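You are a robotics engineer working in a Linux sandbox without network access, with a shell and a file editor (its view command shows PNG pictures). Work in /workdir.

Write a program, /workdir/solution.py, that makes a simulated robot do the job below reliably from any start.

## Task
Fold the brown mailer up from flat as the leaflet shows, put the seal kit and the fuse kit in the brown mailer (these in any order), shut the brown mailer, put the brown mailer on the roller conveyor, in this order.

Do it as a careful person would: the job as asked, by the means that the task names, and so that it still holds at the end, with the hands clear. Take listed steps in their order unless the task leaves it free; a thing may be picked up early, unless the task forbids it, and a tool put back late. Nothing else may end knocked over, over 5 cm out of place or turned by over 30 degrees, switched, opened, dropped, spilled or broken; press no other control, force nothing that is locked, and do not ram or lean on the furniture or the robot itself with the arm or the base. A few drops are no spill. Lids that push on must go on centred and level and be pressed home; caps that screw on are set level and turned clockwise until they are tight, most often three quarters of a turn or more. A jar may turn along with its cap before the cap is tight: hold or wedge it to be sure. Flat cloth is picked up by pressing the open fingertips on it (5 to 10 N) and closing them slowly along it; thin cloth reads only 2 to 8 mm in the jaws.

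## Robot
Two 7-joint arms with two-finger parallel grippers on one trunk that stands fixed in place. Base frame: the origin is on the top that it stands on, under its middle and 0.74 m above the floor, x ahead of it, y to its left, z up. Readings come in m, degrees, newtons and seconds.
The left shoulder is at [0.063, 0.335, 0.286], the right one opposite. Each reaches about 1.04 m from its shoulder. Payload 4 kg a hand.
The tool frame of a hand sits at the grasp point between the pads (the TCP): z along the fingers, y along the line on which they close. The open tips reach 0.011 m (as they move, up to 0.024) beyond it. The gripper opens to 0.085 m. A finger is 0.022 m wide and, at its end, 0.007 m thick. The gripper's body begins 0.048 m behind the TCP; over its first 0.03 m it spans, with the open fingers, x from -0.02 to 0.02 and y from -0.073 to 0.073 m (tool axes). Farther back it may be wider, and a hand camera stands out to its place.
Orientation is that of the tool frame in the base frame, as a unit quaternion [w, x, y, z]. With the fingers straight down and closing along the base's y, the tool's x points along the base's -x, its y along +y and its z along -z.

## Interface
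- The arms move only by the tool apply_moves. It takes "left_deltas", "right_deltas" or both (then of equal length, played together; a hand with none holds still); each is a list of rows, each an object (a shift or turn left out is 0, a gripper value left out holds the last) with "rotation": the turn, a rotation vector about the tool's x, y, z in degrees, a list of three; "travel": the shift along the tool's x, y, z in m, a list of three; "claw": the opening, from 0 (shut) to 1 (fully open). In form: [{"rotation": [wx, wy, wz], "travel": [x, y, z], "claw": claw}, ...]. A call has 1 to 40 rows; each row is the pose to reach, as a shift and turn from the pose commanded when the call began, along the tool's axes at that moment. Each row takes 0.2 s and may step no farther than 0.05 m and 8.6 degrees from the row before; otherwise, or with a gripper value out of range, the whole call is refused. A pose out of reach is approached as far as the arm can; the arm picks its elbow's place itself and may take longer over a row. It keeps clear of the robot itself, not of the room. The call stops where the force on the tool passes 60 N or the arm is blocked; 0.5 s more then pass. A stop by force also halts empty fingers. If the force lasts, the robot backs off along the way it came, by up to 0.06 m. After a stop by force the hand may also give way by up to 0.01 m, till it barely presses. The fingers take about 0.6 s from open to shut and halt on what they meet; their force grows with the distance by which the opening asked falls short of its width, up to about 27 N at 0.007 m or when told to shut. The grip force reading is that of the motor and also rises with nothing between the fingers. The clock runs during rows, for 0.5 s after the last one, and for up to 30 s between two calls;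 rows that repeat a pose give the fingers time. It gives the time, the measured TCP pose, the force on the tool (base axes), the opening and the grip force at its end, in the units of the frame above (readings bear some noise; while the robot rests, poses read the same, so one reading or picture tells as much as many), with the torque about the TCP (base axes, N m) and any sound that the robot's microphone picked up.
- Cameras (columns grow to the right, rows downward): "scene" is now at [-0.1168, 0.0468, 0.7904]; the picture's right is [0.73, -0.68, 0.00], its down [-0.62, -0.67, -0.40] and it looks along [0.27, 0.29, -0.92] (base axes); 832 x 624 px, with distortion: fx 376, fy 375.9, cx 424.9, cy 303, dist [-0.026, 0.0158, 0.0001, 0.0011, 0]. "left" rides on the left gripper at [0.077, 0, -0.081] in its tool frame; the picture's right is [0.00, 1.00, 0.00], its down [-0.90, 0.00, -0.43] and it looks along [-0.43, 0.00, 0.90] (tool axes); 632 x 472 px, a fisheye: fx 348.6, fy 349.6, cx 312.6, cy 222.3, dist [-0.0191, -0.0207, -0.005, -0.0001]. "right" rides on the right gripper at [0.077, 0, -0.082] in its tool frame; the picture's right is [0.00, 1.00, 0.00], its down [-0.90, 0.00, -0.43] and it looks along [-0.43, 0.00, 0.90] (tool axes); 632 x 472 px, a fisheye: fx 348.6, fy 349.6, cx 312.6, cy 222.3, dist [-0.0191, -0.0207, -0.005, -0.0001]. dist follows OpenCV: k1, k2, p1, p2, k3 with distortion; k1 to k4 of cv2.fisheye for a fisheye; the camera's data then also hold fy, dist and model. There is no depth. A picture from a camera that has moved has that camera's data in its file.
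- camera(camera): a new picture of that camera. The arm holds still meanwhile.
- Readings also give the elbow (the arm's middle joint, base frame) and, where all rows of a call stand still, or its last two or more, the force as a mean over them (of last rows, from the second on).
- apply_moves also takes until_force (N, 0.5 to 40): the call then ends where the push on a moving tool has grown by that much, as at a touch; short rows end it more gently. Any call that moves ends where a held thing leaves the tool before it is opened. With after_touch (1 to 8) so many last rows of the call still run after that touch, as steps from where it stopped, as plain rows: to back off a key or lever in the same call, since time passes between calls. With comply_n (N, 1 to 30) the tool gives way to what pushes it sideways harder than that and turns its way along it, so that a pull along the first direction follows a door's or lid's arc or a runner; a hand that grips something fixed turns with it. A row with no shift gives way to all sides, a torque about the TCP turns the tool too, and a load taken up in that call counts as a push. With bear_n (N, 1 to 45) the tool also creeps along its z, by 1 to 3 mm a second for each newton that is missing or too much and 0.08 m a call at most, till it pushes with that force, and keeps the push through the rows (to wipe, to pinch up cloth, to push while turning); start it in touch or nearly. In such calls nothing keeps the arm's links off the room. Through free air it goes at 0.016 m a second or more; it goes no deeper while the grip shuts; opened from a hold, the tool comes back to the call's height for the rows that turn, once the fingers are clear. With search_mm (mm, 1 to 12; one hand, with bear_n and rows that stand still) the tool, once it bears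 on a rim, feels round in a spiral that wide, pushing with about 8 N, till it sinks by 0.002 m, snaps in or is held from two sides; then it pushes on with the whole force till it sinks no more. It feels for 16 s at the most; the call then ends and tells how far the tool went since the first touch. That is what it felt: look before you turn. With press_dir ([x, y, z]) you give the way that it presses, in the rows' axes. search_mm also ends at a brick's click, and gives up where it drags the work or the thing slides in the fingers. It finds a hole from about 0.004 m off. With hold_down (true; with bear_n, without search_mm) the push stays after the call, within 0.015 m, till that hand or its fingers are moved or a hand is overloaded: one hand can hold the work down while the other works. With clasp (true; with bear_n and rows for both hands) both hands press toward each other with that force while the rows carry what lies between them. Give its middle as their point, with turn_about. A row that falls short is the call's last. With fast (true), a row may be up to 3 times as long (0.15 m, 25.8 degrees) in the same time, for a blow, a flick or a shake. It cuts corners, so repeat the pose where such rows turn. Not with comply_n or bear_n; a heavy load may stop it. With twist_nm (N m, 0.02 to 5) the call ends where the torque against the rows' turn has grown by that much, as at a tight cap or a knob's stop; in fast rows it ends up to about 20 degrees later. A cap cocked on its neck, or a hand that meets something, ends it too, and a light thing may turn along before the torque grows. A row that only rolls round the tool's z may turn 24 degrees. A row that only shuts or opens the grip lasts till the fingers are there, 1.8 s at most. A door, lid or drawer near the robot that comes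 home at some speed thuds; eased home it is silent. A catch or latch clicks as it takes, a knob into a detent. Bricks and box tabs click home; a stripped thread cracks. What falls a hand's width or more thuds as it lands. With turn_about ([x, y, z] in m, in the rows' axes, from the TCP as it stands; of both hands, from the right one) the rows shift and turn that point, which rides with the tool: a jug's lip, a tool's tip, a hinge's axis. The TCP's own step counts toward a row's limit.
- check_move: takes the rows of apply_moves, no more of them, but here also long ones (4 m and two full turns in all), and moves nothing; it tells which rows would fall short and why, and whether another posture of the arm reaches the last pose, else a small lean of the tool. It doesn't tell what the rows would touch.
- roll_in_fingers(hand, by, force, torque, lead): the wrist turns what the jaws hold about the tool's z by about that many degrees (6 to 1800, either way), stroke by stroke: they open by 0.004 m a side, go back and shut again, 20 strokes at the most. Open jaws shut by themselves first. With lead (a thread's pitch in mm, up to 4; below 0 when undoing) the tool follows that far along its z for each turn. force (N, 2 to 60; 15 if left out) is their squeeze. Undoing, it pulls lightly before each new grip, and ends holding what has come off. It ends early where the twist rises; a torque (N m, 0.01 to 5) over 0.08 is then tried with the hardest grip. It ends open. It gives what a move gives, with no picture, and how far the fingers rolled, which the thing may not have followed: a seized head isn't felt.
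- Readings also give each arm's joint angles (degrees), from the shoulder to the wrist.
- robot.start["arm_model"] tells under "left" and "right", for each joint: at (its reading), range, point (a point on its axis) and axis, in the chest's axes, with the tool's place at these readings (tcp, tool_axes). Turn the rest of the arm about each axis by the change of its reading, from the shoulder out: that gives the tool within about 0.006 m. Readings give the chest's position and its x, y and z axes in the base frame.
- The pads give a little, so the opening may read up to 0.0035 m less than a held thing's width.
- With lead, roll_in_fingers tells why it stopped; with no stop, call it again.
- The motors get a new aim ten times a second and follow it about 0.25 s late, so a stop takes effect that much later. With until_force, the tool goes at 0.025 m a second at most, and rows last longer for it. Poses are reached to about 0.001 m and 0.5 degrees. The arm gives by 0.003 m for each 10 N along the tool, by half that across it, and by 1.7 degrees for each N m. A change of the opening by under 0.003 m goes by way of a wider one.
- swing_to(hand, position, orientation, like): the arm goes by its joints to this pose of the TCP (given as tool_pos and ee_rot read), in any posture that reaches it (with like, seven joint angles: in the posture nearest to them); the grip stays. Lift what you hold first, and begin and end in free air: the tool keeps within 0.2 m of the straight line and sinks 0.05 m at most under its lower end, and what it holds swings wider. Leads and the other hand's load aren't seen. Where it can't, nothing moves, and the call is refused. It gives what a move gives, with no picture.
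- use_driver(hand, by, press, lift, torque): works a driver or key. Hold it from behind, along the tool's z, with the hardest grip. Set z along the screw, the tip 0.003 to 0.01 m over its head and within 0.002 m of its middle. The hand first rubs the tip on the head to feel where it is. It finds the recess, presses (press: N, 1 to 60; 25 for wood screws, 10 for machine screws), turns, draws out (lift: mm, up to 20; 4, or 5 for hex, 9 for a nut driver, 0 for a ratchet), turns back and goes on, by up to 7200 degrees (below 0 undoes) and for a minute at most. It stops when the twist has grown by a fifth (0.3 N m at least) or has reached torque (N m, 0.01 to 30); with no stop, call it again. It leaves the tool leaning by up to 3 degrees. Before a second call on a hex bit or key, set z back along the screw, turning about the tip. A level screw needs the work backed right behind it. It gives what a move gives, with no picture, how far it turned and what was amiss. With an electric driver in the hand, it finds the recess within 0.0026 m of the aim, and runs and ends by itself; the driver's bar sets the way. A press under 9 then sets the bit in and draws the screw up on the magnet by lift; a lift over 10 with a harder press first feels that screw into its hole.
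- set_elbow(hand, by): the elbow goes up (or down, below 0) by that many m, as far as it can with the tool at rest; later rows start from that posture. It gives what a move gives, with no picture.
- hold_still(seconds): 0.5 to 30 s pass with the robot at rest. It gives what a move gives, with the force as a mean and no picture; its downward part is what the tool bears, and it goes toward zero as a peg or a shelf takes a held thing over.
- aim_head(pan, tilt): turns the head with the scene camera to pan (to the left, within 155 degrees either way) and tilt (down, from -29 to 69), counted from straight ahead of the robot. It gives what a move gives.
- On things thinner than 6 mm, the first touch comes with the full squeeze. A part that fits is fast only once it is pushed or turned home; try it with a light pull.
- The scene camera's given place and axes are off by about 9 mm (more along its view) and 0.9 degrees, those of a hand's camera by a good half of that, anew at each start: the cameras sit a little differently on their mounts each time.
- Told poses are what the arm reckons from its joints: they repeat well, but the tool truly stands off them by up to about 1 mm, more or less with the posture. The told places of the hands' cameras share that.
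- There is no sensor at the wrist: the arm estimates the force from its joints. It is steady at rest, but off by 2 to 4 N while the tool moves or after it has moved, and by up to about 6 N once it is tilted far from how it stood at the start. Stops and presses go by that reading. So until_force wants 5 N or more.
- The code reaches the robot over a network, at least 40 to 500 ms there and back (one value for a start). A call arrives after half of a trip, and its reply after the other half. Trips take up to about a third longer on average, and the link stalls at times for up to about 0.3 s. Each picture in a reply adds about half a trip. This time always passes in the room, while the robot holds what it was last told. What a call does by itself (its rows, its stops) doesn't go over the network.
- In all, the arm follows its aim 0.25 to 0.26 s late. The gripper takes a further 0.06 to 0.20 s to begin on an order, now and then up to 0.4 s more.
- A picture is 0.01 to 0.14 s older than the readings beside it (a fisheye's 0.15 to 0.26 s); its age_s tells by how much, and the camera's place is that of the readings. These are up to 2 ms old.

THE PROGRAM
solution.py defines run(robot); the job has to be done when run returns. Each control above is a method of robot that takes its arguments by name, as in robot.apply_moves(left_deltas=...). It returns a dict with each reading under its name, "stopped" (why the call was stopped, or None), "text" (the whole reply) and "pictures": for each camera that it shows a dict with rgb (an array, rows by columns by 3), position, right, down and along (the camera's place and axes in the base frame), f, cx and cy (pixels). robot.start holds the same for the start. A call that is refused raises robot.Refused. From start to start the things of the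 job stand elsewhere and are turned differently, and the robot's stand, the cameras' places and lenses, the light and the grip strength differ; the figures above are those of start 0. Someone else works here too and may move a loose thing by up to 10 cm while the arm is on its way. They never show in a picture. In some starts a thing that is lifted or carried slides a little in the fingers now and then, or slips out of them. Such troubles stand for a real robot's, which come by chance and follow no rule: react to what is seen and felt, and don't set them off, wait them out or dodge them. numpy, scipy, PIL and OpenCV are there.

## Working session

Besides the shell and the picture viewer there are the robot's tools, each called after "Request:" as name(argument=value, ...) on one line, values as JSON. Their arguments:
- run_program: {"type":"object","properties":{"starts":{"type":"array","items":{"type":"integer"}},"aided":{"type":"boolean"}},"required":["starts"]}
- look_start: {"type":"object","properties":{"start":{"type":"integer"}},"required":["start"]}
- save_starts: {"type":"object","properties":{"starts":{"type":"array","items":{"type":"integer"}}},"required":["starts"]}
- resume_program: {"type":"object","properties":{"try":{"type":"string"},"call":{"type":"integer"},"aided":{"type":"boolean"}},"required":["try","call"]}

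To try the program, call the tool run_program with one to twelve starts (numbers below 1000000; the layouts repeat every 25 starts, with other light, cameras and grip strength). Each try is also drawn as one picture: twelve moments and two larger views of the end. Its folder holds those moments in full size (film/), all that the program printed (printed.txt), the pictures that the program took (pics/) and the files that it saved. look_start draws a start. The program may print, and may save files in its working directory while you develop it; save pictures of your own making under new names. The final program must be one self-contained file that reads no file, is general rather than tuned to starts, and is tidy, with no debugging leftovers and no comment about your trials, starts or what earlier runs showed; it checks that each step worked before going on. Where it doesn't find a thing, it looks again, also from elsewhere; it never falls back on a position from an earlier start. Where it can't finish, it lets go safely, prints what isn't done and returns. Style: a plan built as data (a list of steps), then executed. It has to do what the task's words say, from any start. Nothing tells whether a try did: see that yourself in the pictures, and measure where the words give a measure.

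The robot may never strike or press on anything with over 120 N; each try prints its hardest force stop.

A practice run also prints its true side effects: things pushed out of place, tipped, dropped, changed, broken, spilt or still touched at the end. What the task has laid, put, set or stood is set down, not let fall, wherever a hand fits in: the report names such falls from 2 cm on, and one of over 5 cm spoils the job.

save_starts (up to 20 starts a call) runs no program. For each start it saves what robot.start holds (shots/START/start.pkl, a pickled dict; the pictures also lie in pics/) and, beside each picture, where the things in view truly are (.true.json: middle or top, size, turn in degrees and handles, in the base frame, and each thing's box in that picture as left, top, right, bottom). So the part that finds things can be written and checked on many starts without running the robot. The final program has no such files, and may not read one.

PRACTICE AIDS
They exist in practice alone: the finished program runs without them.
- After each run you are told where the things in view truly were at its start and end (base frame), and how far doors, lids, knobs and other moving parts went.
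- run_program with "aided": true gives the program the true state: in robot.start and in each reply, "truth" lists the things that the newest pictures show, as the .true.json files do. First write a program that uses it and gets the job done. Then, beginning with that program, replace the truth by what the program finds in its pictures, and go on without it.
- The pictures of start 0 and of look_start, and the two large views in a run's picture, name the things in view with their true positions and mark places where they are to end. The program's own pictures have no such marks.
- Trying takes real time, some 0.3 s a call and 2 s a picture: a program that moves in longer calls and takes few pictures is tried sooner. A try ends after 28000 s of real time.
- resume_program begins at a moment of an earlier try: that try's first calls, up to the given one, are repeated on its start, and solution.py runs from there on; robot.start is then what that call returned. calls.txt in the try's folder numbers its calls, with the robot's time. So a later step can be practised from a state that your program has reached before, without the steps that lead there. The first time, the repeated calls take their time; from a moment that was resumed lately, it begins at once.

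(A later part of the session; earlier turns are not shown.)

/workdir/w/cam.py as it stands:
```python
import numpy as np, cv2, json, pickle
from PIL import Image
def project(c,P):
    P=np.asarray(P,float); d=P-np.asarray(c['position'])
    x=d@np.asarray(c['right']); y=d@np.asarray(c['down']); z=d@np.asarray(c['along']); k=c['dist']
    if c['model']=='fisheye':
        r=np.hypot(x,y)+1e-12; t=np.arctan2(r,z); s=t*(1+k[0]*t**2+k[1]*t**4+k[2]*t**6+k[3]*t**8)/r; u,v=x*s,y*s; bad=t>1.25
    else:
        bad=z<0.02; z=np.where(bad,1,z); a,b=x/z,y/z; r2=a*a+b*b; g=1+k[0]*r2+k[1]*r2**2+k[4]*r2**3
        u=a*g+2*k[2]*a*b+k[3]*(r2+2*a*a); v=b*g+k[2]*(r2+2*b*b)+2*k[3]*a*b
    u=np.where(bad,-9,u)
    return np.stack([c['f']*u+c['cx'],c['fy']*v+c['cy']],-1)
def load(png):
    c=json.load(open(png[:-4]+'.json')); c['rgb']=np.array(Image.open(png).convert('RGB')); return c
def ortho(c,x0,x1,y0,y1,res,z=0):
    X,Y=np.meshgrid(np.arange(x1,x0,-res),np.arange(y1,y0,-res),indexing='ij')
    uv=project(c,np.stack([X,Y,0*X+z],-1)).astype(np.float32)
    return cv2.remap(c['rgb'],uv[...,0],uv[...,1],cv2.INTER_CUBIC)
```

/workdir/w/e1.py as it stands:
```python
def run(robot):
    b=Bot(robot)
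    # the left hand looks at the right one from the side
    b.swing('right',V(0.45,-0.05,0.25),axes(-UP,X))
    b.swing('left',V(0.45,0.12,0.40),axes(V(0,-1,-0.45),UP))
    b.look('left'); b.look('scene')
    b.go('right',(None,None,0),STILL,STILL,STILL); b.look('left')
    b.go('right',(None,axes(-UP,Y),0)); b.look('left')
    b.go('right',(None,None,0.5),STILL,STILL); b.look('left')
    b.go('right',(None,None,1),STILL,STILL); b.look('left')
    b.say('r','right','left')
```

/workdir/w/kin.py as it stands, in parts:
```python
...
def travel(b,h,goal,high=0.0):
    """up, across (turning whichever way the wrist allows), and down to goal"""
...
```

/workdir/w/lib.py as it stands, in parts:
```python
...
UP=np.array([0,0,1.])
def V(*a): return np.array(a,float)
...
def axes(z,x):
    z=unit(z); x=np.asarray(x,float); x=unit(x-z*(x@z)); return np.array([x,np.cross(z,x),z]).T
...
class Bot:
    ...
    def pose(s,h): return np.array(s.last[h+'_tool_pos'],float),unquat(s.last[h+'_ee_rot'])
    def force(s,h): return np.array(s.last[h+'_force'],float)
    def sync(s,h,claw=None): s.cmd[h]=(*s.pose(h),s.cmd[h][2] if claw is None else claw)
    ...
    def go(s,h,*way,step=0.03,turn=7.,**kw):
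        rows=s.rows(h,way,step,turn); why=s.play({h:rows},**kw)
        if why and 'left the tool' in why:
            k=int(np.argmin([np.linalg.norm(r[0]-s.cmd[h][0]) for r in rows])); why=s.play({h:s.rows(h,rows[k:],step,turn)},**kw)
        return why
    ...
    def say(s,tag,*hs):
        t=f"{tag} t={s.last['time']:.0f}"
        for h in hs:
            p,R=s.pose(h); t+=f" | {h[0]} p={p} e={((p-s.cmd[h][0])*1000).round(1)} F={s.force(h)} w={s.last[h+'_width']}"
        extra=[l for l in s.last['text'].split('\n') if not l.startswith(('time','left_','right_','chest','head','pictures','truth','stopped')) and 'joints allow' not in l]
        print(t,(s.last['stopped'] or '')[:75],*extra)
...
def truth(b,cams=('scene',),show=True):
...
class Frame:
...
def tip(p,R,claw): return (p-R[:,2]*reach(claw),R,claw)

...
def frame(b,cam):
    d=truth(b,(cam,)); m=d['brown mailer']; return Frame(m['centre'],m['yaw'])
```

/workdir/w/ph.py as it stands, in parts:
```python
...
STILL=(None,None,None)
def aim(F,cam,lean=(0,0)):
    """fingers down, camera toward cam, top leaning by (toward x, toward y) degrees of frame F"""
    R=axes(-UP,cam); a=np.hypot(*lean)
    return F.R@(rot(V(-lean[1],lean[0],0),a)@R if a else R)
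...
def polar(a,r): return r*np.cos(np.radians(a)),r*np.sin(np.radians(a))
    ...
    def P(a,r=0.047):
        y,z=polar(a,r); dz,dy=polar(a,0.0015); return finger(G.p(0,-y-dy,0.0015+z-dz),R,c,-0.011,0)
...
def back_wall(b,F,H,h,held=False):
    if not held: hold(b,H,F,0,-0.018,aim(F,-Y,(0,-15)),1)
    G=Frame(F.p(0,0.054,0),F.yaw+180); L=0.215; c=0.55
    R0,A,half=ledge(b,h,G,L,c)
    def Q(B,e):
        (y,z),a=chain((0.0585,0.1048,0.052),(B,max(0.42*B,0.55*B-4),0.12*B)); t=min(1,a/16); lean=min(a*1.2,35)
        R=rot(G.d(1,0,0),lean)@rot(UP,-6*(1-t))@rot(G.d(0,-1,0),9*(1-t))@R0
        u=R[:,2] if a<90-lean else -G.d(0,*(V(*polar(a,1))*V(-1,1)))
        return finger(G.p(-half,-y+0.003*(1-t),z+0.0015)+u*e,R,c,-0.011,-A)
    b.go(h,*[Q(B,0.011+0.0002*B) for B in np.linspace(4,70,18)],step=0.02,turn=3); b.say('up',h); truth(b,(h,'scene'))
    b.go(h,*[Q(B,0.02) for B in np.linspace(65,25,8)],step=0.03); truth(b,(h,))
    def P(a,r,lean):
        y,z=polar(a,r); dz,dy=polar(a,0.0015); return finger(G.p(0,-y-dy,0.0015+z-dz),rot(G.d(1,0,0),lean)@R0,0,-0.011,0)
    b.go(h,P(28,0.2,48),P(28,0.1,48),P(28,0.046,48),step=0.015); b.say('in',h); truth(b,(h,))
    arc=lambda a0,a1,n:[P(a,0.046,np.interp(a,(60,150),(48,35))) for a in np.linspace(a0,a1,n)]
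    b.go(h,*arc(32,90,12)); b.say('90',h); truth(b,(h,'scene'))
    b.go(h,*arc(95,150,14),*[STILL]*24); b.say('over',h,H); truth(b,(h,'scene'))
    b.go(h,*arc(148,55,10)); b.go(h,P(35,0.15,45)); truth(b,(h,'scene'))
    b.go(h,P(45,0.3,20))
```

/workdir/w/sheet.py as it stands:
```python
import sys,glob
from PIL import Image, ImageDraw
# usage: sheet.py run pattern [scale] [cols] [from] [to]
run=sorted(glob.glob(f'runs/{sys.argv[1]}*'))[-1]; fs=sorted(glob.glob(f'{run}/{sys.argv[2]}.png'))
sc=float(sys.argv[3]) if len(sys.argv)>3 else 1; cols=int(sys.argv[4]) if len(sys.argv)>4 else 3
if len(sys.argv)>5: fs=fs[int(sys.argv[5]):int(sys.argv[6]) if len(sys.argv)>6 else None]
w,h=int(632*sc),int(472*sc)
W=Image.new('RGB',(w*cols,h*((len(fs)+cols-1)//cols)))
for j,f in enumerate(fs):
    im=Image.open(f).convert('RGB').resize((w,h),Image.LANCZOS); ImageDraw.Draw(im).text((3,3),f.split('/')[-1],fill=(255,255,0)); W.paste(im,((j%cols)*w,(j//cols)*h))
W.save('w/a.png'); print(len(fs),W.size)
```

View /workdir/w/a.png

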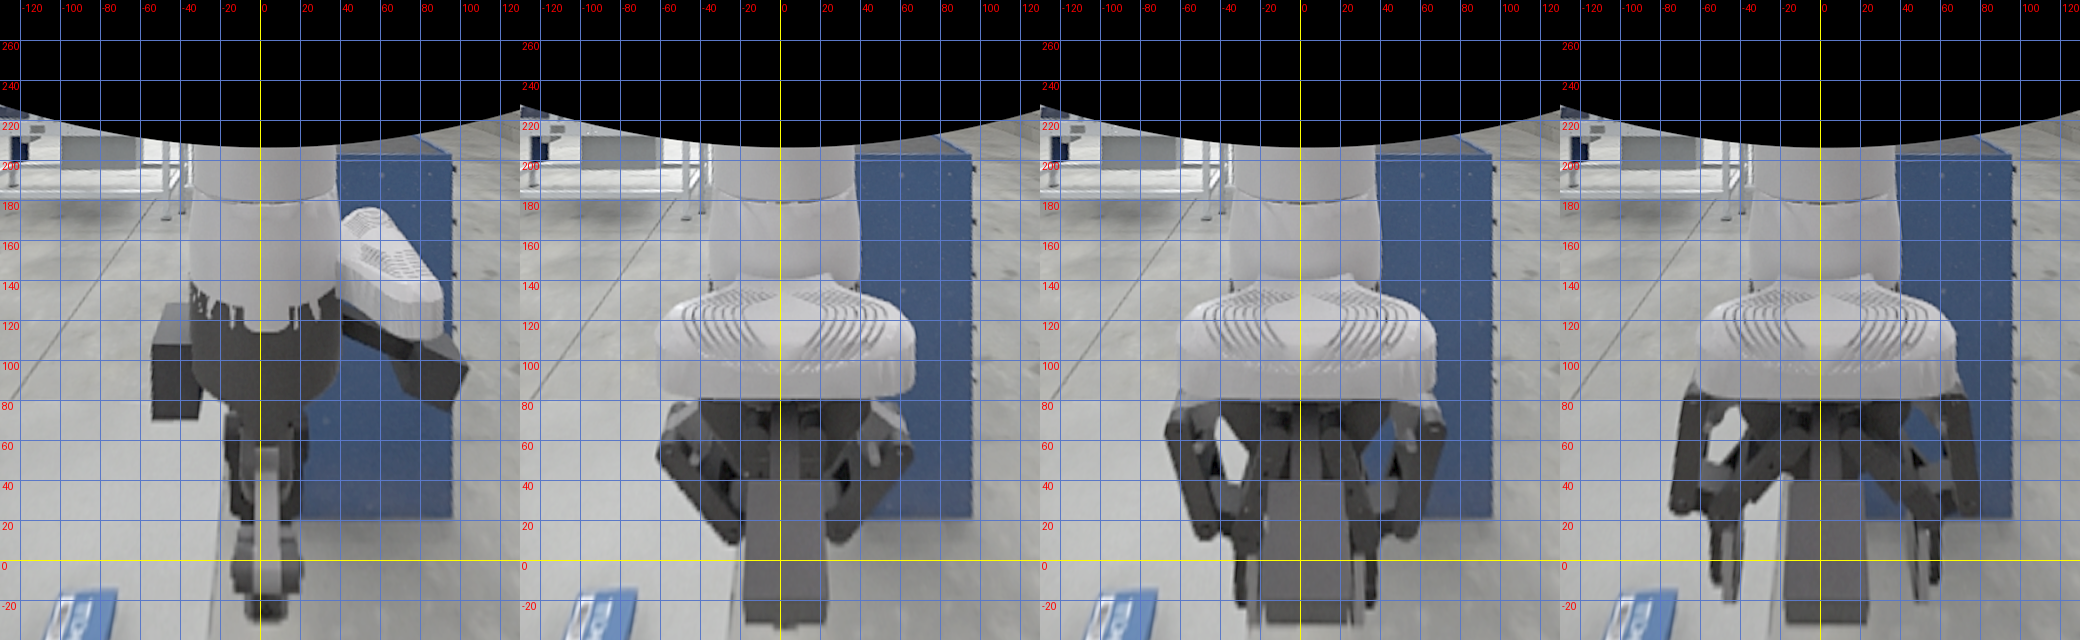

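```bash
cd /workdir
python3 - <<'E'
s=open('w/ph.py').read()
s=s.replace("(B,max(0.42*B,0.55*B-4),0.12*B)","(B,min(0.42*B,13),min(0.12*B,3))")
s=s.replace("Q(B,0.011+0.0002*B) for B in np.linspace(4,70,18)","Q(B,0.011+0.0001*B) for B in [4,8,12,16,20,25,30,35,*np.linspace(40,98,9)]")
s=s.replace("np.linspace(65,25,8)","np.linspace(90,20,8)")
s=s.replace("b.go(h,P(28,0.2,48),P(28,0.1,48),P(28,0.046,48),step=0.015)","b.go(h,P(20,0.22,43),P(7,0.17,43),P(28,0.046,43),step=0.015)")
s=s.replace("np.interp(a,(60,150),(48,35))","np.interp(a,(60,150),(43,35))")
open('w/ph.py','w').write(s)
open('w/e1.py','w').write('''def run(robot):
    b=Bot(robot)
    F=frame(b,'scene')
    back_wall(b,F,'right','left',True)
''')
E
w/mk
```

```text
(no output)
```

Request:
resume_program(try="012_start22", call=37, aided=true)

```text
start 22: the program ran to its end; ended at 123 s after 26 calls; force stops 0; side effects: mailer is still touched; picture: runs/015_start22/film.png
truly, at the start (base frame, m): brown mailer middle [0.217, 0.152, 0.002], turned 112.0 degrees; seal kit middle [0.292, -0.174, 0.009], turned -92.0 degrees; brown mailer inside top [0.214, 0.15, 0.003], turned 112.0 degrees; fuse kit middle [0.153, -0.103, 0.009], turned -75.0 degrees; roller conveyor top [0.135, 0.575, 0.05], turned 90.0 degrees; brown mailer left front ear middle [0.334, 0.081, 0.002], turned to -0.0 degrees (shut 90.0, open 0.0); brown mailer left wall top middle [0.273, 0.012, 0.002], turned to 0.0 degrees (shut 90.0, open 0.0); brown mailer left inner wall middle [0.285, -0.018, 0.002], turned to 0.0 degrees (shut 90.0, open 0.0); brown mailer left outer wall middle [0.261, 0.042, 0.002], turned to -0.0 degrees (shut 90.0, open 0.0); brown mailer front wall middle [0.295, 0.183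, 0.002], turned to 0.0 degrees (shut 90.0, open 0.0); first dispatch roller middle [0.337, 0.575, 0.038], turned to 0.0 degrees (shut 0.0, open 360.0); second dispatch roller middle [0.306, 0.575, 0.038], turned to 0.0 degrees (shut 0.0, open 360.0); third dispatch roller middle [0.275, 0.575, 0.038], turned to 0.0 degrees (shut 0.0, open 360.0); brown mailer left back ear middle [0.181, 0.02, 0.002], turned to 0.0 degrees (shut 90.0, open 0.0); fourth dispatch roller middle [0.244, 0.575, 0.038], turned to 0.0 degrees (shut 0.0, open 360.0); fifth dispatch roller middle [0.213, 0.575, 0.038], turned to 0.0 degrees (shut 0.0, open 360.0)
truly, at the end (base frame, m): brown mailer middle [0.28, 0.071, 0.002], turned -45.0 degrees; seal kit middle [0.292, -0.174, 0.009], turned -92.0 degrees; fuse kit middle [0.132, -0.109, 0.009], turned -48.0 degrees; roller conveyor top [0.135, 0.575, 0.05], turned 90.0 degrees; brown mailer front wall middle [0.239, 0.03, 0.03], turned to 81.8 degrees (shut 90.0, open 0.0); brown mailer back wall middle [0.323, 0.114, 0.03], turned to 76.7 degrees (shut 90.0, open 0.0); brown mailer left front ear middle [0.159, 0.103, 0.029], turned to -11.1 degrees (shut 90.0, open 0.0); brown mailer right front ear middle [0.312, -0.05, 0.029], turned to -11.1 degrees (shut 90.0, open 0.0); brown mailer left outer wall middle [0.196, 0.154, 0.002], turned to 0.0 degrees (shut 90.0, open 0.0); brown mailer right outer wall middle [0.364, -0.012, 0.002], turned to 0.0 degrees (shut 90.0, open 0.0); brown mailer left back ear middle [0.246, 0.191, 0.029], turned to -0.8 degrees (shut 90.0, open 0.0); brown mailer right back ear middle [0.4, 0.037, 0.029], turned to -0.8 degrees (shut 90.0, open 0.0); brown mailer lid middle [0.351, 0.142, 0.1], turned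 to -25.2 degrees (shut 90.0, open 0.0); brown mailer left wall top middle [0.173, 0.177, 0.002], turned to 0.0 degrees (shut 90.0, open 0.0); brown mailer right wall top middle [0.387, -0.036, 0.002], turned to -0.0 degrees (shut 90.0, open 0.0); brown mailer tuck flap middle [0.385, 0.176, 0.162], turned to 1.3 degrees (shut 90.0, open 0.0)
truly, parts that move: brown mailer left front ear turns from 90 (shut) to 0 (open) degrees: -0 at the start, -11.2 to -0 on the way, -11.1 at the end; brown mailer left wall top turns from 90 (shut) to 0 (open) degrees: 0 at the start, 0 to 0 on the way, 0 at the end; brown mailer left inner wall turns from 90 (shut) to 0 (open) degrees: 0 at the start, 0 to 0 on the way, 0 at the end; brown mailer left outer wall turns from 90 (shut) to 0 (open) degrees: -0 at the start, -0 to 0.4 on the way, 0 at the end; brown mailer front wall turns from 90 (shut) to 0 (open) degrees: 0 at the start, 0 to 81.9 on the way, 81.8 at the end; first dispatch roller turns from 0 (shut) to 360 (open) degrees: 0 at the start, 0 to 0 on the way, 0 at the end; second dispatch roller turns from 0 (shut) to 360 (open) degrees: 0 at the start, 0 to 0 on the way, 0 at the end; third dispatch roller turns from 0 (shut) to 360 (open) degrees: 0 at the start, 0 to 0 on the way, 0 at the end
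   T [0.28, 0.07, 0.002] -45.0 0 B=-0 F=82 LBe=0 LFe=-11 Lo=0 Lt=0 RBe=0 RFe=-11 Ri=-0 Ro=0 Rt=-0
touch t=84 | l p=[0.4849 0.2765 0.0189] e=[ 0.2 -0.   0.2] F=[3.8 0.4 0.5] w=0.0472 
edge t=86 | l p=[0.4801 0.2717 0.0225] e=[3.2 3.  1.3] F=[6.7 6.2 1.3] w=0.0472 
ledge t=89 | l p=[0.4835 0.2669 0.0269] e=[2.8 3.2 0.8] F=[6.9 6.1 2. ] w=0.0468 
up t=96 | l p=[0.2917 0.0822 0.1983] e=[-0.4  0.1  1.1] F=[3.7 0.5 1.2] w=0.0472 
   T [0.28, 0.07, 0.002] -45.0 0 B=101 F=82 LBe=0 LFe=-11 Lw=0 Lo=0 lid=10 RBe=0 RFe=-11 Rw=0 Ro=0 tuck=3
   T [0.28, 0.071, 0.002] -45.0 0 B=44 F=82 LBe=0 LFe=-11 Lo=0 Lt=0 lid=1 RBe=0 RFe=-11 Rw=0 Ro=0 tuck=1
in t=104 | l p=[0.3649 0.1549 0.0321] e=[0.1 0.1 0.1] F=[1.1 1.  0.7] w=0.0 
   T [0.28, 0.071, 0.002] -45.0 0 B=57 F=82 LBe=0 LFe=-11 Lw=0 Lo=0 lid=1 RBe=0 RFe=-11 Rw=0 Ro=0 tuck=1
90 t=108 | l p=[0.3371 0.1271 0.0594] e=[0.8 0.8 0.6] F=[5.  4.3 0.5] w=0.0 
   T [0.28, 0.071, 0.002] -45.0 0 B=89 F=82 LBe=0 LFe=-11 Lw=0 Lo=0 lid=1 RBe=0 RFe=-11 Rw=0 Ro=0 tuck=1
over t=116 | l p=[0.3092 0.0993 0.0441] e=[2.5 2.6 4.8] F=[ 5.2  8.1 12.3] w=0.0 | r p=[0.2647 0.0564 0.0159] e=[-0.1  1.1  0. ] F=[-2.8 -7.2 28.3] w=0.0854 
   T [0.28, 0.071, 0.002] -45.0 0 B=142 F=82 LBe=-14 LFe=-11 Lw=0 Lo=0 lid=-52 RBe=-14 RFe=-11 Rw=0 Ro=0
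   T [0.28, 0.071, 0.002] -45.0 0 B=77 F=82 LBe=-1 LFe=-11 Lw=0 Lo=0 lid=-25 RBe=-1 RFe=-11 Rw=0 Ro=0 tuck=1
```

```bash
cd /workdir
cat >> w/ph.py <<'E'
def unhold(b,h,up=0.12):
    z=-b.cmd[h][1][:,2]; p=b.pose(h)[0]
    b.go(h,(p+0.015*UP,None,None),STILL); b.sync(h); b.go(h,(p+0.015*UP+up*z,None,None))
def hold(b,h,F,x,y,R,claw,N=30,high=0.25):
    p=F.p(x,y,0.012)
    travel(b,h,tip(p-R[:,2]*0.1,R,claw),high); b.go(h,tip(p,R,claw))
    b.go(h,tip(F.p(x,y,-0.01),R,claw),until_force=6,step=0.002)
    b.go(h,*[STILL]*5,bear_n=N,hold_down=True,press_dir=(R.T@-UP).tolist()); b.say('hold',h)
def hold_far(b,H,F,s,N=35): hold(b,H,F,-0.04*s,0,aim(F,-s*X,(-10*s,0)),0,N)
def ears(b,F,h,s,top=150):
    R=aim(F,s*X,(25*s,0))
    def P(q,a,r=0.036,z=0.028):
        c,sn=polar(a,1); off=0.0015+0.011*abs(sn)+0.010*abs(c)
        return tip(F.p(s*(0.085+r*c+off*sn),q*(0.058-r*sn+off*c),z),R,0)
    at=lambda x,y,z: tip(F.p(s*x,y,z),R,0)
    travel(b,h,at(0.19,-0.088,0.12),0.2)
    for q in (-1,1):
        b.go(h,at(0.16,q*0.085,0.04),at(0.124,q*0.083,0.028))
        b.go(h,*[P(q,a) for a in np.linspace(0,top,16)],*[STILL]*15); b.say('ear',h); truth(b,(h,))
        b.go(h,*[P(q,a) for a in np.linspace(top,60,8)],at(0.16,0,0.04)); truth(b,(h,'scene'))
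    b.go(h,at(0.19,0,0.15))
E
cat > w/e1.py <<'E'
def run(robot):
    b=Bot(robot)
    F=frame(b,'scene')
    travel(b,'left',(V(0.42,0.4,0.3),axes(-UP,X),0))
    unhold(b,'right',0.15)
    travel(b,'right',(V(0.42,-0.3,0.3),axes(-UP,X),0))
    F=frame(b,'scene')
    hold_far(b,'left',F,1)
    ears(b,F,'right',1)
E
w/mk
```

```text
(no output)
```

Request:
resume_program(try="015_start22", call=63, aided=true)

```text
start 22: the program ran to its end; ended at 174 s after 24 calls; force stops 1, the hardest at 60 N; side effects: mailer is still touched; picture: runs/016_start22/film.png
truly, at the start (base frame, m): brown mailer middle [0.217, 0.152, 0.002], turned 112.0 degrees; seal kit middle [0.292, -0.174, 0.009], turned -92.0 degrees; brown mailer inside top [0.214, 0.15, 0.003], turned 112.0 degrees; fuse kit middle [0.153, -0.103, 0.009], turned -75.0 degrees; roller conveyor top [0.135, 0.575, 0.05], turned 90.0 degrees; brown mailer left front ear middle [0.334, 0.081, 0.002], turned to -0.0 degrees (shut 90.0, open 0.0); brown mailer left wall top middle [0.273, 0.012, 0.002], turned to 0.0 degrees (shut 90.0, open 0.0); brown mailer left inner wall middle [0.285, -0.018, 0.002], turned to 0.0 degrees (shut 90.0, open 0.0); brown mailer left outer wall middle [0.261, 0.042, 0.002], turned to -0.0 degrees (shut 90.0, open 0.0); brown mailer front wall middle [0.295, 0.183, 0.002], turned to 0.0 degrees (shut 90.0, open 0.0); first dispatch roller middle [0.337, 0.575, 0.038], turned to 0.0 degrees (shut 0.0, open 360.0); second dispatch roller middle [0.306, 0.575, 0.038], turned to 0.0 degrees (shut 0.0, open 360.0); third dispatch roller middle [0.275, 0.575, 0.038], turned to 0.0 degrees (shut 0.0, open 360.0); brown mailer left back ear middle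 [0.181, 0.02, 0.002], turned to 0.0 degrees (shut 90.0, open 0.0); fourth dispatch roller middle [0.244, 0.575, 0.038], turned to 0.0 degrees (shut 0.0, open 360.0); fifth dispatch roller middle [0.213, 0.575, 0.038], turned to 0.0 degrees (shut 0.0, open 360.0)
truly, at the end (base frame, m): brown mailer middle [0.289, 0.096, 0.002], turned -28.0 degrees; seal kit middle [0.292, -0.174, 0.009], turned -92.0 degrees; brown mailer inside top [0.291, 0.099, 0.003], turned -28.0 degrees; fuse kit middle [0.132, -0.109, 0.009], turned -48.0 degrees; roller conveyor top [0.135, 0.575, 0.05], turned 90.0 degrees; brown mailer front wall middle [0.262, 0.043, 0.03], turned to 79.0 degrees (shut 90.0, open 0.0); brown mailer left outer wall middle [0.185, 0.15, 0.002], turned to 0.5 degrees (shut 90.0, open 0.0); brown mailer back wall middle [0.318, 0.151, 0.03], turned to 73.3 degrees (shut 90.0, open 0.0); brown mailer left front ear middle [0.164, 0.089, 0.028], turned to -11.1 degrees (shut 90.0, open 0.0); brown mailer left back ear middle [0.222, 0.201, 0.028], turned to -0.8 degrees (shut 90.0, open 0.0); brown mailer left wall top middle [0.155, 0.166, 0.002], turned to -0.0 degrees (shut 90.0, open 0.0); brown mailer lid middle [0.338, 0.19, 0.097], turned to -25.3 degrees (shut 90.0, open 0.0); brown mailer left inner wall middle [0.127, 0.18, 0.002], turned to -0.0 degrees (shut 90.0, open 0.0); brown mailer left lid wing middle [0.251, 0.236, 0.097], turned to 0.2 degrees (shut 90.0, open 0.0); brown mailer right front ear middle [0.359, -0.006, 0.029], turned to 2.0 degrees (shut 90.0, open 0.0); brown mailer right outer wall middle [0.394, 0.041, 0.002], turned to 0.2 degrees (shut 90.0, open 0.0)
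truly, parts that move: brown mailer left front ear turns from 90 (shut) to 0 (open) degrees: -0 at the start, -11.2 to -0 on the way, -11.1 at the end; brown mailer left wall top turns from 90 (shut) to 0 (open) degrees: 0 at the start, 0 to 0 on the way, -0 at the end; brown mailer left inner wall turns from 90 (shut) to 0 (open) degrees: 0 at the start, 0 to 0 on the way, -0 at the end; brown mailer left outer wall turns from 90 (shut) to 0 (open) degrees: -0 at the start, -0 to 0.6 on the way, 0.5 at the end; brown mailer front wall turns from 90 (shut) to 0 (open) degrees: 0 at the start, 0 to 91 on the way, 79 at the end; first dispatch roller turns from 0 (shut) to 360 (open) degrees: 0 at the start, 0 to 0 on the way, 0 at the end; second dispatch roller turns from 0 (shut) to 360 (open) degrees: 0 at the start, 0 to 0 on the way, 0 at the end; third dispatch roller turns from 0 (shut) to 360 (open) degrees: 0 at the start, 0 to 0 on the way, 0 at the end
   T [0.28, 0.071, 0.002] -45.0 0 B=77 F=82 LBe=-1 LFe=-11 Lo=0 Lt=0 lid=-25 RBe=-1 RFe=-11 Ro=0 Rt=-0
   T [0.28, 0.071, 0.002] -45.0 0 Lw=0 lid=-25 RFe=-11 Ri=-0 Rw=0 tuck=1
hold t=149 | l p=[0.249  0.104  0.0277] e=[0. 0. 0.] F=[-1.5  1.7 33.4] w=0.0 
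ear t=158 | r p=[ 0.3226 -0.005   0.0531] e=[0. 0. 0.] F=[-0.8 -2.1 -0.7] w=0.0 stopped in row 17 (left hand): the force on the tool passed its limit at 60 stops so far: 1, the hardest at 60 N
   T [0.287, 0.093, 0.002] -28.0 0 B=74 F=91 LBe=-1 LFe=-11 Lo=1 Lt=-0 lid=-25 RBe=-1 RFe=2 Ri=0 Ro=0 Rt=1
   T [0.29, 0.096, 0.002] -27.0 0 B=73 F=84 LBe=-1 LFe=-11 Li=-0 Lo=0 Lt=-0 lid=-25 RFe=2 Ri=0 Ro=0 Rt=1
ear t=169 | r p=[0.3491 0.0387 0.0496] e=[-0.4 -0.2 -0.4] F=[-0.5 -0.3 -1.9] w=0.0  stops so far: 1, the hardest at 60 N
   T [0.29, 0.096, 0.002] -27.0 0 B=73 F=84 LBe=-1 LFe=-11 Lo=0 Lt=-0 RBe=-1 RFe=2 Ri=0 Ro=0 Rt=1
   T [0.289, 0.096, 0.002] -28.0 0 B=73 F=79 LBe=-1 LFe=-11 Lo=0 Lt=-0 lid=-25 RFe=2 Ri=0 Ro=0 Rt=1
```

```bash
cd /workdir; python3 w/sheet.py 016 'pics/*' 0.9 3 4; cat runs/016_start22/calls.txt | tail -24 | tr '\n' ';'
```

```text
4 (1704, 848)
64 122.6 s camera;65 125.3 s apply_moves;66 126.3 s apply_moves;67 128.1 s apply_moves;68 136.1 s apply_moves;69 136.2 s camera;70 144.8 s apply_moves;71 146.2 s apply_moves;72 147.8 s apply_moves;73 149.4 s apply_moves;74 152.4 s apply_moves;75 154.0 s apply_moves;76 157.8 s apply_moves;77 157.9 s camera;78 160.6 s apply_moves;79 160.7 s camera;80 160.8 s camera;81 162.4 s apply_moves;82 169.2 s apply_moves;83 169.3 s camera;84 171.9 s apply_moves;85 172.0 s camera;86 172.2 s camera;87 173.8 s apply_moves;
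```

View /workdir/w/a.png

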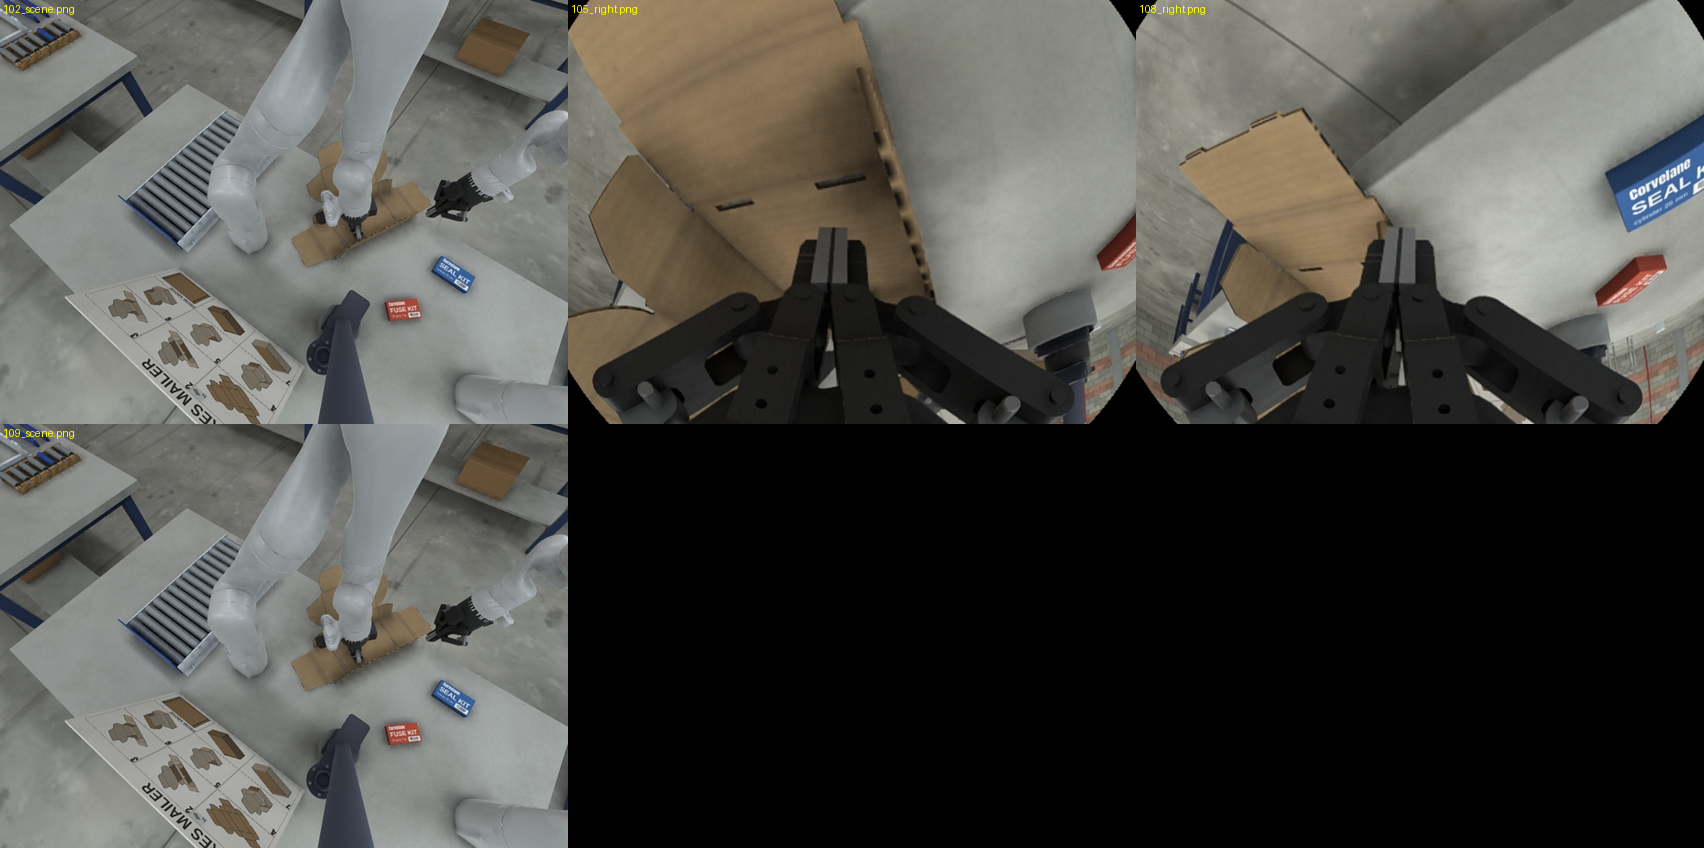

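```bash
cd /workdir; cat > w/e1.py <<'E'
def run(robot):
    b=Bot(robot); h='right'; s=1
    F=Frame((0.28,0.071),-45)
    R=aim(F,s*X,(25*s,0))
    def P(q,a,r=0.038,z=0.018):
        c,sn=polar(a,1); off=0.0015+0.011*abs(sn)+0.008*abs(c)
        return tip(F.p(s*(0.085+r*c+off*sn),q*(0.056-r*sn+off*c),z),R,0)
    at=lambda x,y,z: tip(F.p(s*x,y,z),R,0)
    travel(b,h,at(0.19,-0.088,0.12),0.2)
    q=-1
    b.go(h,at(0.16,q*0.085,0.04),at(0.124,q*0.083,0.018))
    for a in (0,10,20,30,40,50,65,80,100,120,140,150):
        b.go(h,P(q,a),STILL,STILL,step=0.004); print(a,F.R.T@b.force(h),F.R.T@b.force('left')); truth(b,(h,))
        if np.linalg.norm(b.force(h))>15: break
E
w/mk
```

```text
(no output)
```

Request:
resume_program(try="016_start22", call=73, aided=true)

```text
start 22: the program ran to its end; ended at 175 s after 26 calls; force stops 0; side effects: mailer is still touched; mailer right front ear is still touched; picture: runs/017_start22/film.png
truly, at the start (base frame, m): brown mailer middle [0.217, 0.152, 0.002], turned 112.0 degrees; seal kit middle [0.292, -0.174, 0.009], turned -92.0 degrees; brown mailer inside top [0.214, 0.15, 0.003], turned 112.0 degrees; fuse kit middle [0.153, -0.103, 0.009], turned -75.0 degrees; roller conveyor top [0.135, 0.575, 0.05], turned 90.0 degrees; brown mailer left front ear middle [0.334, 0.081, 0.002], turned to -0.0 degrees (shut 90.0, open 0.0); brown mailer left wall top middle [0.273, 0.012, 0.002], turned to 0.0 degrees (shut 90.0, open 0.0); brown mailer left inner wall middle [0.285, -0.018, 0.002], turned to 0.0 degrees (shut 90.0, open 0.0); brown mailer left outer wall middle [0.261, 0.042, 0.002], turned to -0.0 degrees (shut 90.0, open 0.0); brown mailer front wall middle [0.295, 0.183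, 0.002], turned to 0.0 degrees (shut 90.0, open 0.0); first dispatch roller middle [0.337, 0.575, 0.038], turned to 0.0 degrees (shut 0.0, open 360.0); second dispatch roller middle [0.306, 0.575, 0.038], turned to 0.0 degrees (shut 0.0, open 360.0); third dispatch roller middle [0.275, 0.575, 0.038], turned to 0.0 degrees (shut 0.0, open 360.0); brown mailer left back ear middle [0.181, 0.02, 0.002], turned to 0.0 degrees (shut 90.0, open 0.0); fourth dispatch roller middle [0.244, 0.575, 0.038], turned to 0.0 degrees (shut 0.0, open 360.0); fifth dispatch roller middle [0.213, 0.575, 0.038], turned to 0.0 degrees (shut 0.0, open 360.0)
truly, at the end (base frame, m): brown mailer middle [0.28, 0.071, 0.002], turned -45.0 degrees; seal kit middle [0.292, -0.174, 0.009], turned -92.0 degrees; brown mailer inside top [0.283, 0.073, 0.003], turned -45.0 degrees; fuse kit middle [0.132, -0.109, 0.009], turned -48.0 degrees; roller conveyor top [0.135, 0.575, 0.05], turned 90.0 degrees; brown mailer right front ear middle [0.295, -0.007, 0.031], turned to 144.9 degrees (shut 90.0, open 0.0); brown mailer right outer wall middle [0.364, -0.013, 0.002], turned to -0.0 degrees (shut 90.0, open 0.0); brown mailer back wall middle [0.323, 0.114, 0.03], turned to 76.4 degrees (shut 90.0, open 0.0); brown mailer front wall middle [0.239, 0.029, 0.03], turned to 80.8 degrees (shut 90.0, open 0.0); brown mailer left outer wall middle [0.196, 0.154, 0.002], turned to 0.1 degrees (shut 90.0, open 0.0); brown mailer left back ear middle [0.246, 0.19, 0.029], turned to -0.8 degrees (shut 90.0, open 0.0); brown mailer left front ear middle [0.159, 0.102, 0.029], turned to -11.1 degrees (shut 90.0, open 0.0); brown mailer right wall top middle [0.387, -0.036, 0.002], turned to 0.0 degrees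 (shut 90.0, open 0.0); brown mailer right back ear middle [0.4, 0.037, 0.029], turned to -0.8 degrees (shut 90.0, open 0.0); brown mailer left wall top middle [0.173, 0.177, 0.002], turned to 0.0 degrees (shut 90.0, open 0.0); brown mailer right inner wall middle [0.41, -0.058, 0.002], turned to -0.0 degrees (shut 90.0, open 0.0)
truly, parts that move: brown mailer left front ear turns from 90 (shut) to 0 (open) degrees: -0 at the start, -11.1 to -0 on the way, -11.1 at the end; brown mailer left wall top turns from 90 (shut) to 0 (open) degrees: 0 at the start, 0 to 0 on the way, 0 at the end; brown mailer left inner wall turns from 90 (shut) to 0 (open) degrees: 0 at the start, 0 to 0 on the way, -0 at the end; brown mailer left outer wall turns from 90 (shut) to 0 (open) degrees: -0 at the start, -0 to 0.1 on the way, 0.1 at the end; brown mailer front wall turns from 90 (shut) to 0 (open) degrees: 0 at the start, 0 to 93.6 on the way, 80.8 at the end; first dispatch roller turns from 0 (shut) to 360 (open) degrees: 0 at the start, 0 to 0 on the way, 0 at the end; second dispatch roller turns from 0 (shut) to 360 (open) degrees: 0 at the start, 0 to 0 on the way, 0 at the end; third dispatch roller turns from 0 (shut) to 360 (open) degrees: 0 at the start, 0 to 0 on the way, 0 at the end
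0 [ 1.1314 -1.6971 -0.4   ] [-1.8385 -0.8485 33.6   ]
   T [0.28, 0.071, 0.002] -45.0 0 B=76 F=86 LBe=-1 LFe=-11 Lw=0 Lo=0 Lt=0 lid=-25 RBe=-1 RFe=7 Ri=-0 Ro=0 Rt=-0
10 [ 0.3536 -0.6364  0.5   ] [-1.9092 -0.6364 33.4   ]
   T [0.28, 0.071, 0.002] -45.0 0 B=76 F=86 LBe=-1 LFe=-11 Lw=0 Lo=0 Lt=0 lid=-25 RBe=-1 RFe=13 Ri=-0 Ro=0 Rt=-0
20 [-0.7778 -1.6263 -1.5   ] [-1.9092 -0.6364 33.5   ]
   T [0.28, 0.071, 0.002] -45.0 0 B=76 F=90 LBe=-1 LFe=-11 Lw=0 Lo=0 Lt=0 lid=-25 RBe=-1 RFe=18 Ri=-0 Ro=0 Rt=-0
30 [ 0.7778  0.9192 -0.4   ] [-1.8385 -0.2828 33.6   ]
   T [0.28, 0.071, 0.002] -45.0 0 B=76 F=92 LBe=-1 LFe=-11 Lw=0 Lo=0 Lt=0 lid=-25 RBe=-1 RFe=25 Ri=-0 Ro=0 Rt=-0
40 [ 1.9799 -1.8385 -0.4   ] [-1.8385 -0.4243 33.3   ]
   T [0.28, 0.071, 0.002] -45.0 0 B=76 F=92 LBe=-1 LFe=-11 Lw=0 Lo=0 Lt=0 lid=-25 RBe=-1 RFe=32 Ri=-0 Ro=0 Rt=-0
50 [ 0.3536  0.2121 -0.3   ] [-1.6263 -0.6364 33.4   ]
   T [0.28, 0.071, 0.002] -45.0 0 B=76 F=94 LBe=-1 LFe=-11 Lw=0 Lo=0 Lt=0 lid=-25 RBe=-1 RFe=40 Ri=-0 Ro=0 Rt=-0
65 [ 0.1414 -0.2828  0.3   ] [-1.6263 -0.495  33.6   ]
   T [0.28, 0.071, 0.002] -45.0 0 B=76 F=93 LBe=-1 LFe=-11 Lw=0 Lo=0 Lt=0 lid=-25 RBe=-1 RFe=58 Ri=0 Ro=-0 Rt=0
80 [ 0.7778 -0.9192 -0.2   ] [-1.7678 -0.495  33.6   ]
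   T [0.28, 0.071, 0.002] -45.0 0 B=76 F=92 LBe=-1 LFe=-11 Lw=0 Lo=0 Lt=0 lid=-25 RBe=-1 RFe=75 Ri=0 Ro=-0 Rt=0
100 [ 2.192  -0.0707 -1.    ] [-1.6263 -0.495  33.5   ]
   T [0.28, 0.071, 0.002] -45.0 0 B=76 F=91 LBe=-1 LFe=-11 Lo=0 Lt=0 lid=-25 RBe=-1 RFe=96 Ri=-0 Rw=0 Ro=-0 Rt=0
120 [-0.4243 -0.5657 -0.3   ] [-1.6263 -0.2121 33.3   ]
   T [0.28, 0.071, 0.002] -45.0 0 B=76 F=88 LBe=-1 LFe=-11 Lo=0 Lt=0 lid=-25 RBe=-1 RFe=116 Ri=-0 Rw=0 Ro=-0 Rt=0
140 [-1.0607  1.4849 -1.    ] [-1.6263 -0.3536 33.2   ]
   T [0.28, 0.071, 0.002] -45.0 0 B=76 F=84 LBe=-1 LFe=-11 Lw=0 Lo=0 Lt=0 lid=-25 RBe=-1 RFe=135 Ri=-0 Ro=-0 Rt=0
150 [ 0.0707 -0.495  -1.2   ] [-1.6971 -0.2828 33.3   ]
   T [0.28, 0.071, 0.002] -45.0 0 B=76 F=81 LBe=-1 LFe=-11 Lo=0 Lt=0 lid=-25 RBe=-1 RFe=145 Ri=-0 Ro=-0 Rt=0
```

```bash
cd /workdir; cat w/geo.py w/o.py; ls runs/003_start2/pics | grep png | tr '\n' ' '; cat runs/003_start2/printed.txt | head -20 | cut -c1-300
```

```text
import json,numpy as np,collections
acc=collections.defaultdict(list)
for i in range(25):
  for c in ['scene','left','right']:
    t=json.load(open(f'shots/{i}/pics/000_{c}.true.json'))['things']
    d={x['name']:x for x in t}
    if 'brown mailer' not in d: continue
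    m=d['brown mailer']; a=np.radians(m['yaw'])
    for n in ('brown mailer front wall',):
        if n in d:
            ax=d[n]['axis']; 
    R=np.array([[np.cos(a),-np.sin(a),0],[np.sin(a),np.cos(a),0],[0,0,1]]); c0=np.array(m['centre']); c0[2]=0
    for n,x in d.items():
        if 'mailer' in n and 'pivot' in x:
            acc[n].append(np.r_[R.T@(x['centre']-c0),R.T@(x['pivot']-c0),R.T@np.array(x['axis']),R.T@(x['handles'][0]-c0) if 'handles' in x else [0,0,0],x['shut_open']])
        elif n=='brown mailer inside': acc[n].append(np.r_[R.T@(x['top']-c0),x['size']])
        elif 'mailer' not in n and 'kit' not in n and 'roller' not in n: print(i,x)
np.set_printoptions(suppress=True,precision=4,linewidth=200)
for n,v in sorted(acc.items()): print(f'{n:34s}',len(v),np.mean(v,0))
import sys; sys.path.insert(0,'w')
from cam import *
ims=[]
for i in [0,2,5,12,14,15,19,20,21]:
    c=pickle.load(open(f'shots/{i}/start.pkl','rb'))['pictures']['scene']
    im=ortho(c,-0.5,0.7,-0.9,0.9,0.003).copy()
    for x in np.arange(-.4,.7,.1):
        for y in np.arange(-.8,.9,.1): cv2.circle(im,(int((0.9-y)/.003),int((0.7-x)/.003)),1,(255,255,0) if abs(x)>.01 and abs(y)>.01 else (255,0,0),-1)
    cv2.putText(im,str(i),(5,25),0,0.8,(255,0,0),2); ims.append(im)
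Image.fromarray(np.vstack([np.hstack(ims[k:k+3]) for k in (0,3,6)])).save('w/a.png')
000_left.png 000_right.png 000_scene.png cat: runs/003_start2/printed.txt: No such file or directory
```

```bash
cd /workdir; python3 w/geo.py | cut -c1-190; python3 - <<'E'
import sys,glob; sys.path.insert(0,'w')
from cam import *
# best hand view of the flat blank among the saved starts, drawn in the blank's own frame
ims=[]
for f,c0,yaw in (('runs/012_start22/pics/040_right.png',(0.279,0.07),-45),):
    c=load(f); a=np.radians(yaw); res=0.0003
    V_,U=np.meshgrid(np.arange(0.28,-0.13,-res),np.arange(-0.23,0.23,res),indexing='ij')
    P=np.stack([c0[0]+U*np.cos(a)-V_*np.sin(a),c0[1]+U*np.sin(a)+V_*np.cos(a),0*U+0.003],-1)
    uv=project(c,P).astype(np.float32); im=cv2.remap(c['rgb'],uv[...,0],uv[...,1],cv2.INTER_CUBIC)
    for x in np.arange(-0.22,0.221,0.02):
        for y in np.arange(-0.12,0.281,0.02): cv2.circle(im,(int(round((x+0.23)/res)),int(round((0.28-y)/res))),2,(255,0,0) if min(abs(x),abs(y))<1e-6 else (0,0,255),-1)
    Image.fromarray(im).save('w/a.png')
E
ls runs/00[5-9]*/pics/*.png | wc -l
```

```text
2 {'name': 'leaflet', 'centre': [0.442, -0.133, 0.133], 'size': [0.42, 0.193, 0.265], 'yaw': -93.0, 'tilt': 0, 'foot_top_z': [0.0, 0.265], 'box': [186, 102, 428, 306]}
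2 {'name': 'leaflet', 'centre': [0.442, -0.133, 0.133], 'size': [0.42, 0.193, 0.265], 'yaw': -93.0, 'tilt': 0, 'foot_top_z': [0.0, 0.265], 'box': [-23, 64, 552, 327]}
2 {'name': 'leaflet', 'centre': [0.442, -0.133, 0.133], 'size': [0.42, 0.193, 0.265], 'yaw': -93.0, 'tilt': 0, 'foot_top_z': [0.0, 0.265], 'box': [411, 87, 675, 395]}
3 {'name': 'leaflet', 'centre': [0.468, -0.208, 0.133], 'size': [0.42, 0.193, 0.265], 'yaw': -98.0, 'tilt': 0, 'foot_top_z': [0.0, 0.265], 'box': [122, 36, 405, 287]}
3 {'name': 'leaflet', 'centre': [0.468, -0.208, 0.133], 'size': [0.42, 0.193, 0.265], 'yaw': -98.0, 'tilt': 0, 'foot_top_z': [0.0, 0.265], 'box': [-55, -31, 328, 252]}
3 {'name': 'leaflet', 'centre': [0.468, -0.208, 0.133], 'size': [0.42, 0.193, 0.265], 'yaw': -98.0, 'tilt': 0, 'foot_top_z': [0.0, 0.265], 'box': [412, 83, 675, 427]}
19 {'name': 'leaflet', 'centre': [0.475, -0.188, 0.133], 'size': [0.42, 0.193, 0.265], 'yaw': -95.0, 'tilt': 0, 'foot_top_z': [0.0, 0.265], 'box': [229, 16, 466, 254]}
19 {'name': 'leaflet', 'centre': [0.475, -0.188, 0.133], 'size': [0.42, 0.193, 0.265], 'yaw': -95.0, 'tilt': 0, 'foot_top_z': [0.0, 0.265], 'box': [-53, 130, 371, 497]}
19 {'name': 'leaflet', 'centre': [0.475, -0.188, 0.133], 'size': [0.42, 0.193, 0.265], 'yaw': -95.0, 'tilt': 0, 'foot_top_z': [0.0, 0.265], 'box': [405, 107, 677, 397]}
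brown mailer back wall             6 [ 0.0001  0.0836  0.002  -0.0001  0.0538  0.002   1.001  -0.0019  0.      0.      0.      0.     90.      0.    ]
brown mailer front wall            54 [-0.0004 -0.0832  0.002  -0.0004 -0.054   0.002  -1.0015  0.003   0.      0.      0.      0.     90.      0.    ]
brown mailer inside                75 [-0.     0.004  0.003  0.132  0.081]
brown mailer left back ear         36 [-0.1086  0.0823  0.002  -0.0848  0.0846  0.002   0.002   1.0008  0.     -0.127   0.0784  0.002  90.      0.    ]
brown mailer left front ear        66 [-0.109  -0.0819  0.002  -0.0852 -0.084   0.002   0.002   1.0013  0.     -0.1271 -0.0781  0.002  90.      0.    ]
brown mailer left inner wall       57 [-0.1832  0.0004  0.002  -0.154   0.0003  0.002   0.0012  1.0012  0.     -0.2045  0.0003  0.002  90.      0.    ]
brown mailer left lid wing         12 [-0.0985  0.1658  0.002  -0.0772  0.1637  0.002  -0.0011  0.9992  0.     -0.119   0.1768  0.002  90.      0.    ]
brown mailer left outer wall       66 [-0.118   0.0003  0.002  -0.0884  0.0003  0.002   0.002   1.0013  0.      0.      0.      0.     90.      0.    ]
brown mailer left wall top         66 [-0.151   0.0004  0.002  -0.1475  0.0003  0.002   0.002   1.0013  0.      0.      0.      0.     90.      0.    ]
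brown mailer lid                   3 [-0.0015  0.1653  0.002  -0.0016  0.1124  0.002   1.0002  0.0093  0.      0.      0.      0.     90.      0.    ]
brown mailer right front ear       33 [ 0.1083 -0.0824  0.002   0.0844 -0.0846  0.002  -0.0021 -1.0011  0.      0.1265 -0.0786  0.002  90.      0.    ]
brown mailer right inner wall      21 [ 0.1831 -0.0006  0.002   0.154  -0.0004  0.002  -0.0027 -1.0024  0.      0.2045 -0.0007  0.002  90.      0.    ]
brown mailer right lid wing        3 [ 0.0976  0.1664  0.002   0.0756  0.1636  0.002   0.0093 -1.0002  0.      0.1169  0.1769  0.002  90.      0.    ]
brown mailer right outer wall      9 [ 0.1178 -0.0008  0.002   0.0881 -0.0007  0.002  -0.0044 -1.0021  0.      0.      0.      0.     90.      0.    ]
brown mailer right wall top        9 [ 0.151  -0.0005  0.002   0.1471 -0.0005  0.002  -0.003  -1.0023  0.      0.      0.      0.     90.      0.    ]
brown mailer tuck flap             6 [-0.0006  0.2432  0.002  -0.0005  0.2172  0.002   0.9992  0.0049  0.     -0.0011  0.2615  0.002  90.      0.    ]
64
```

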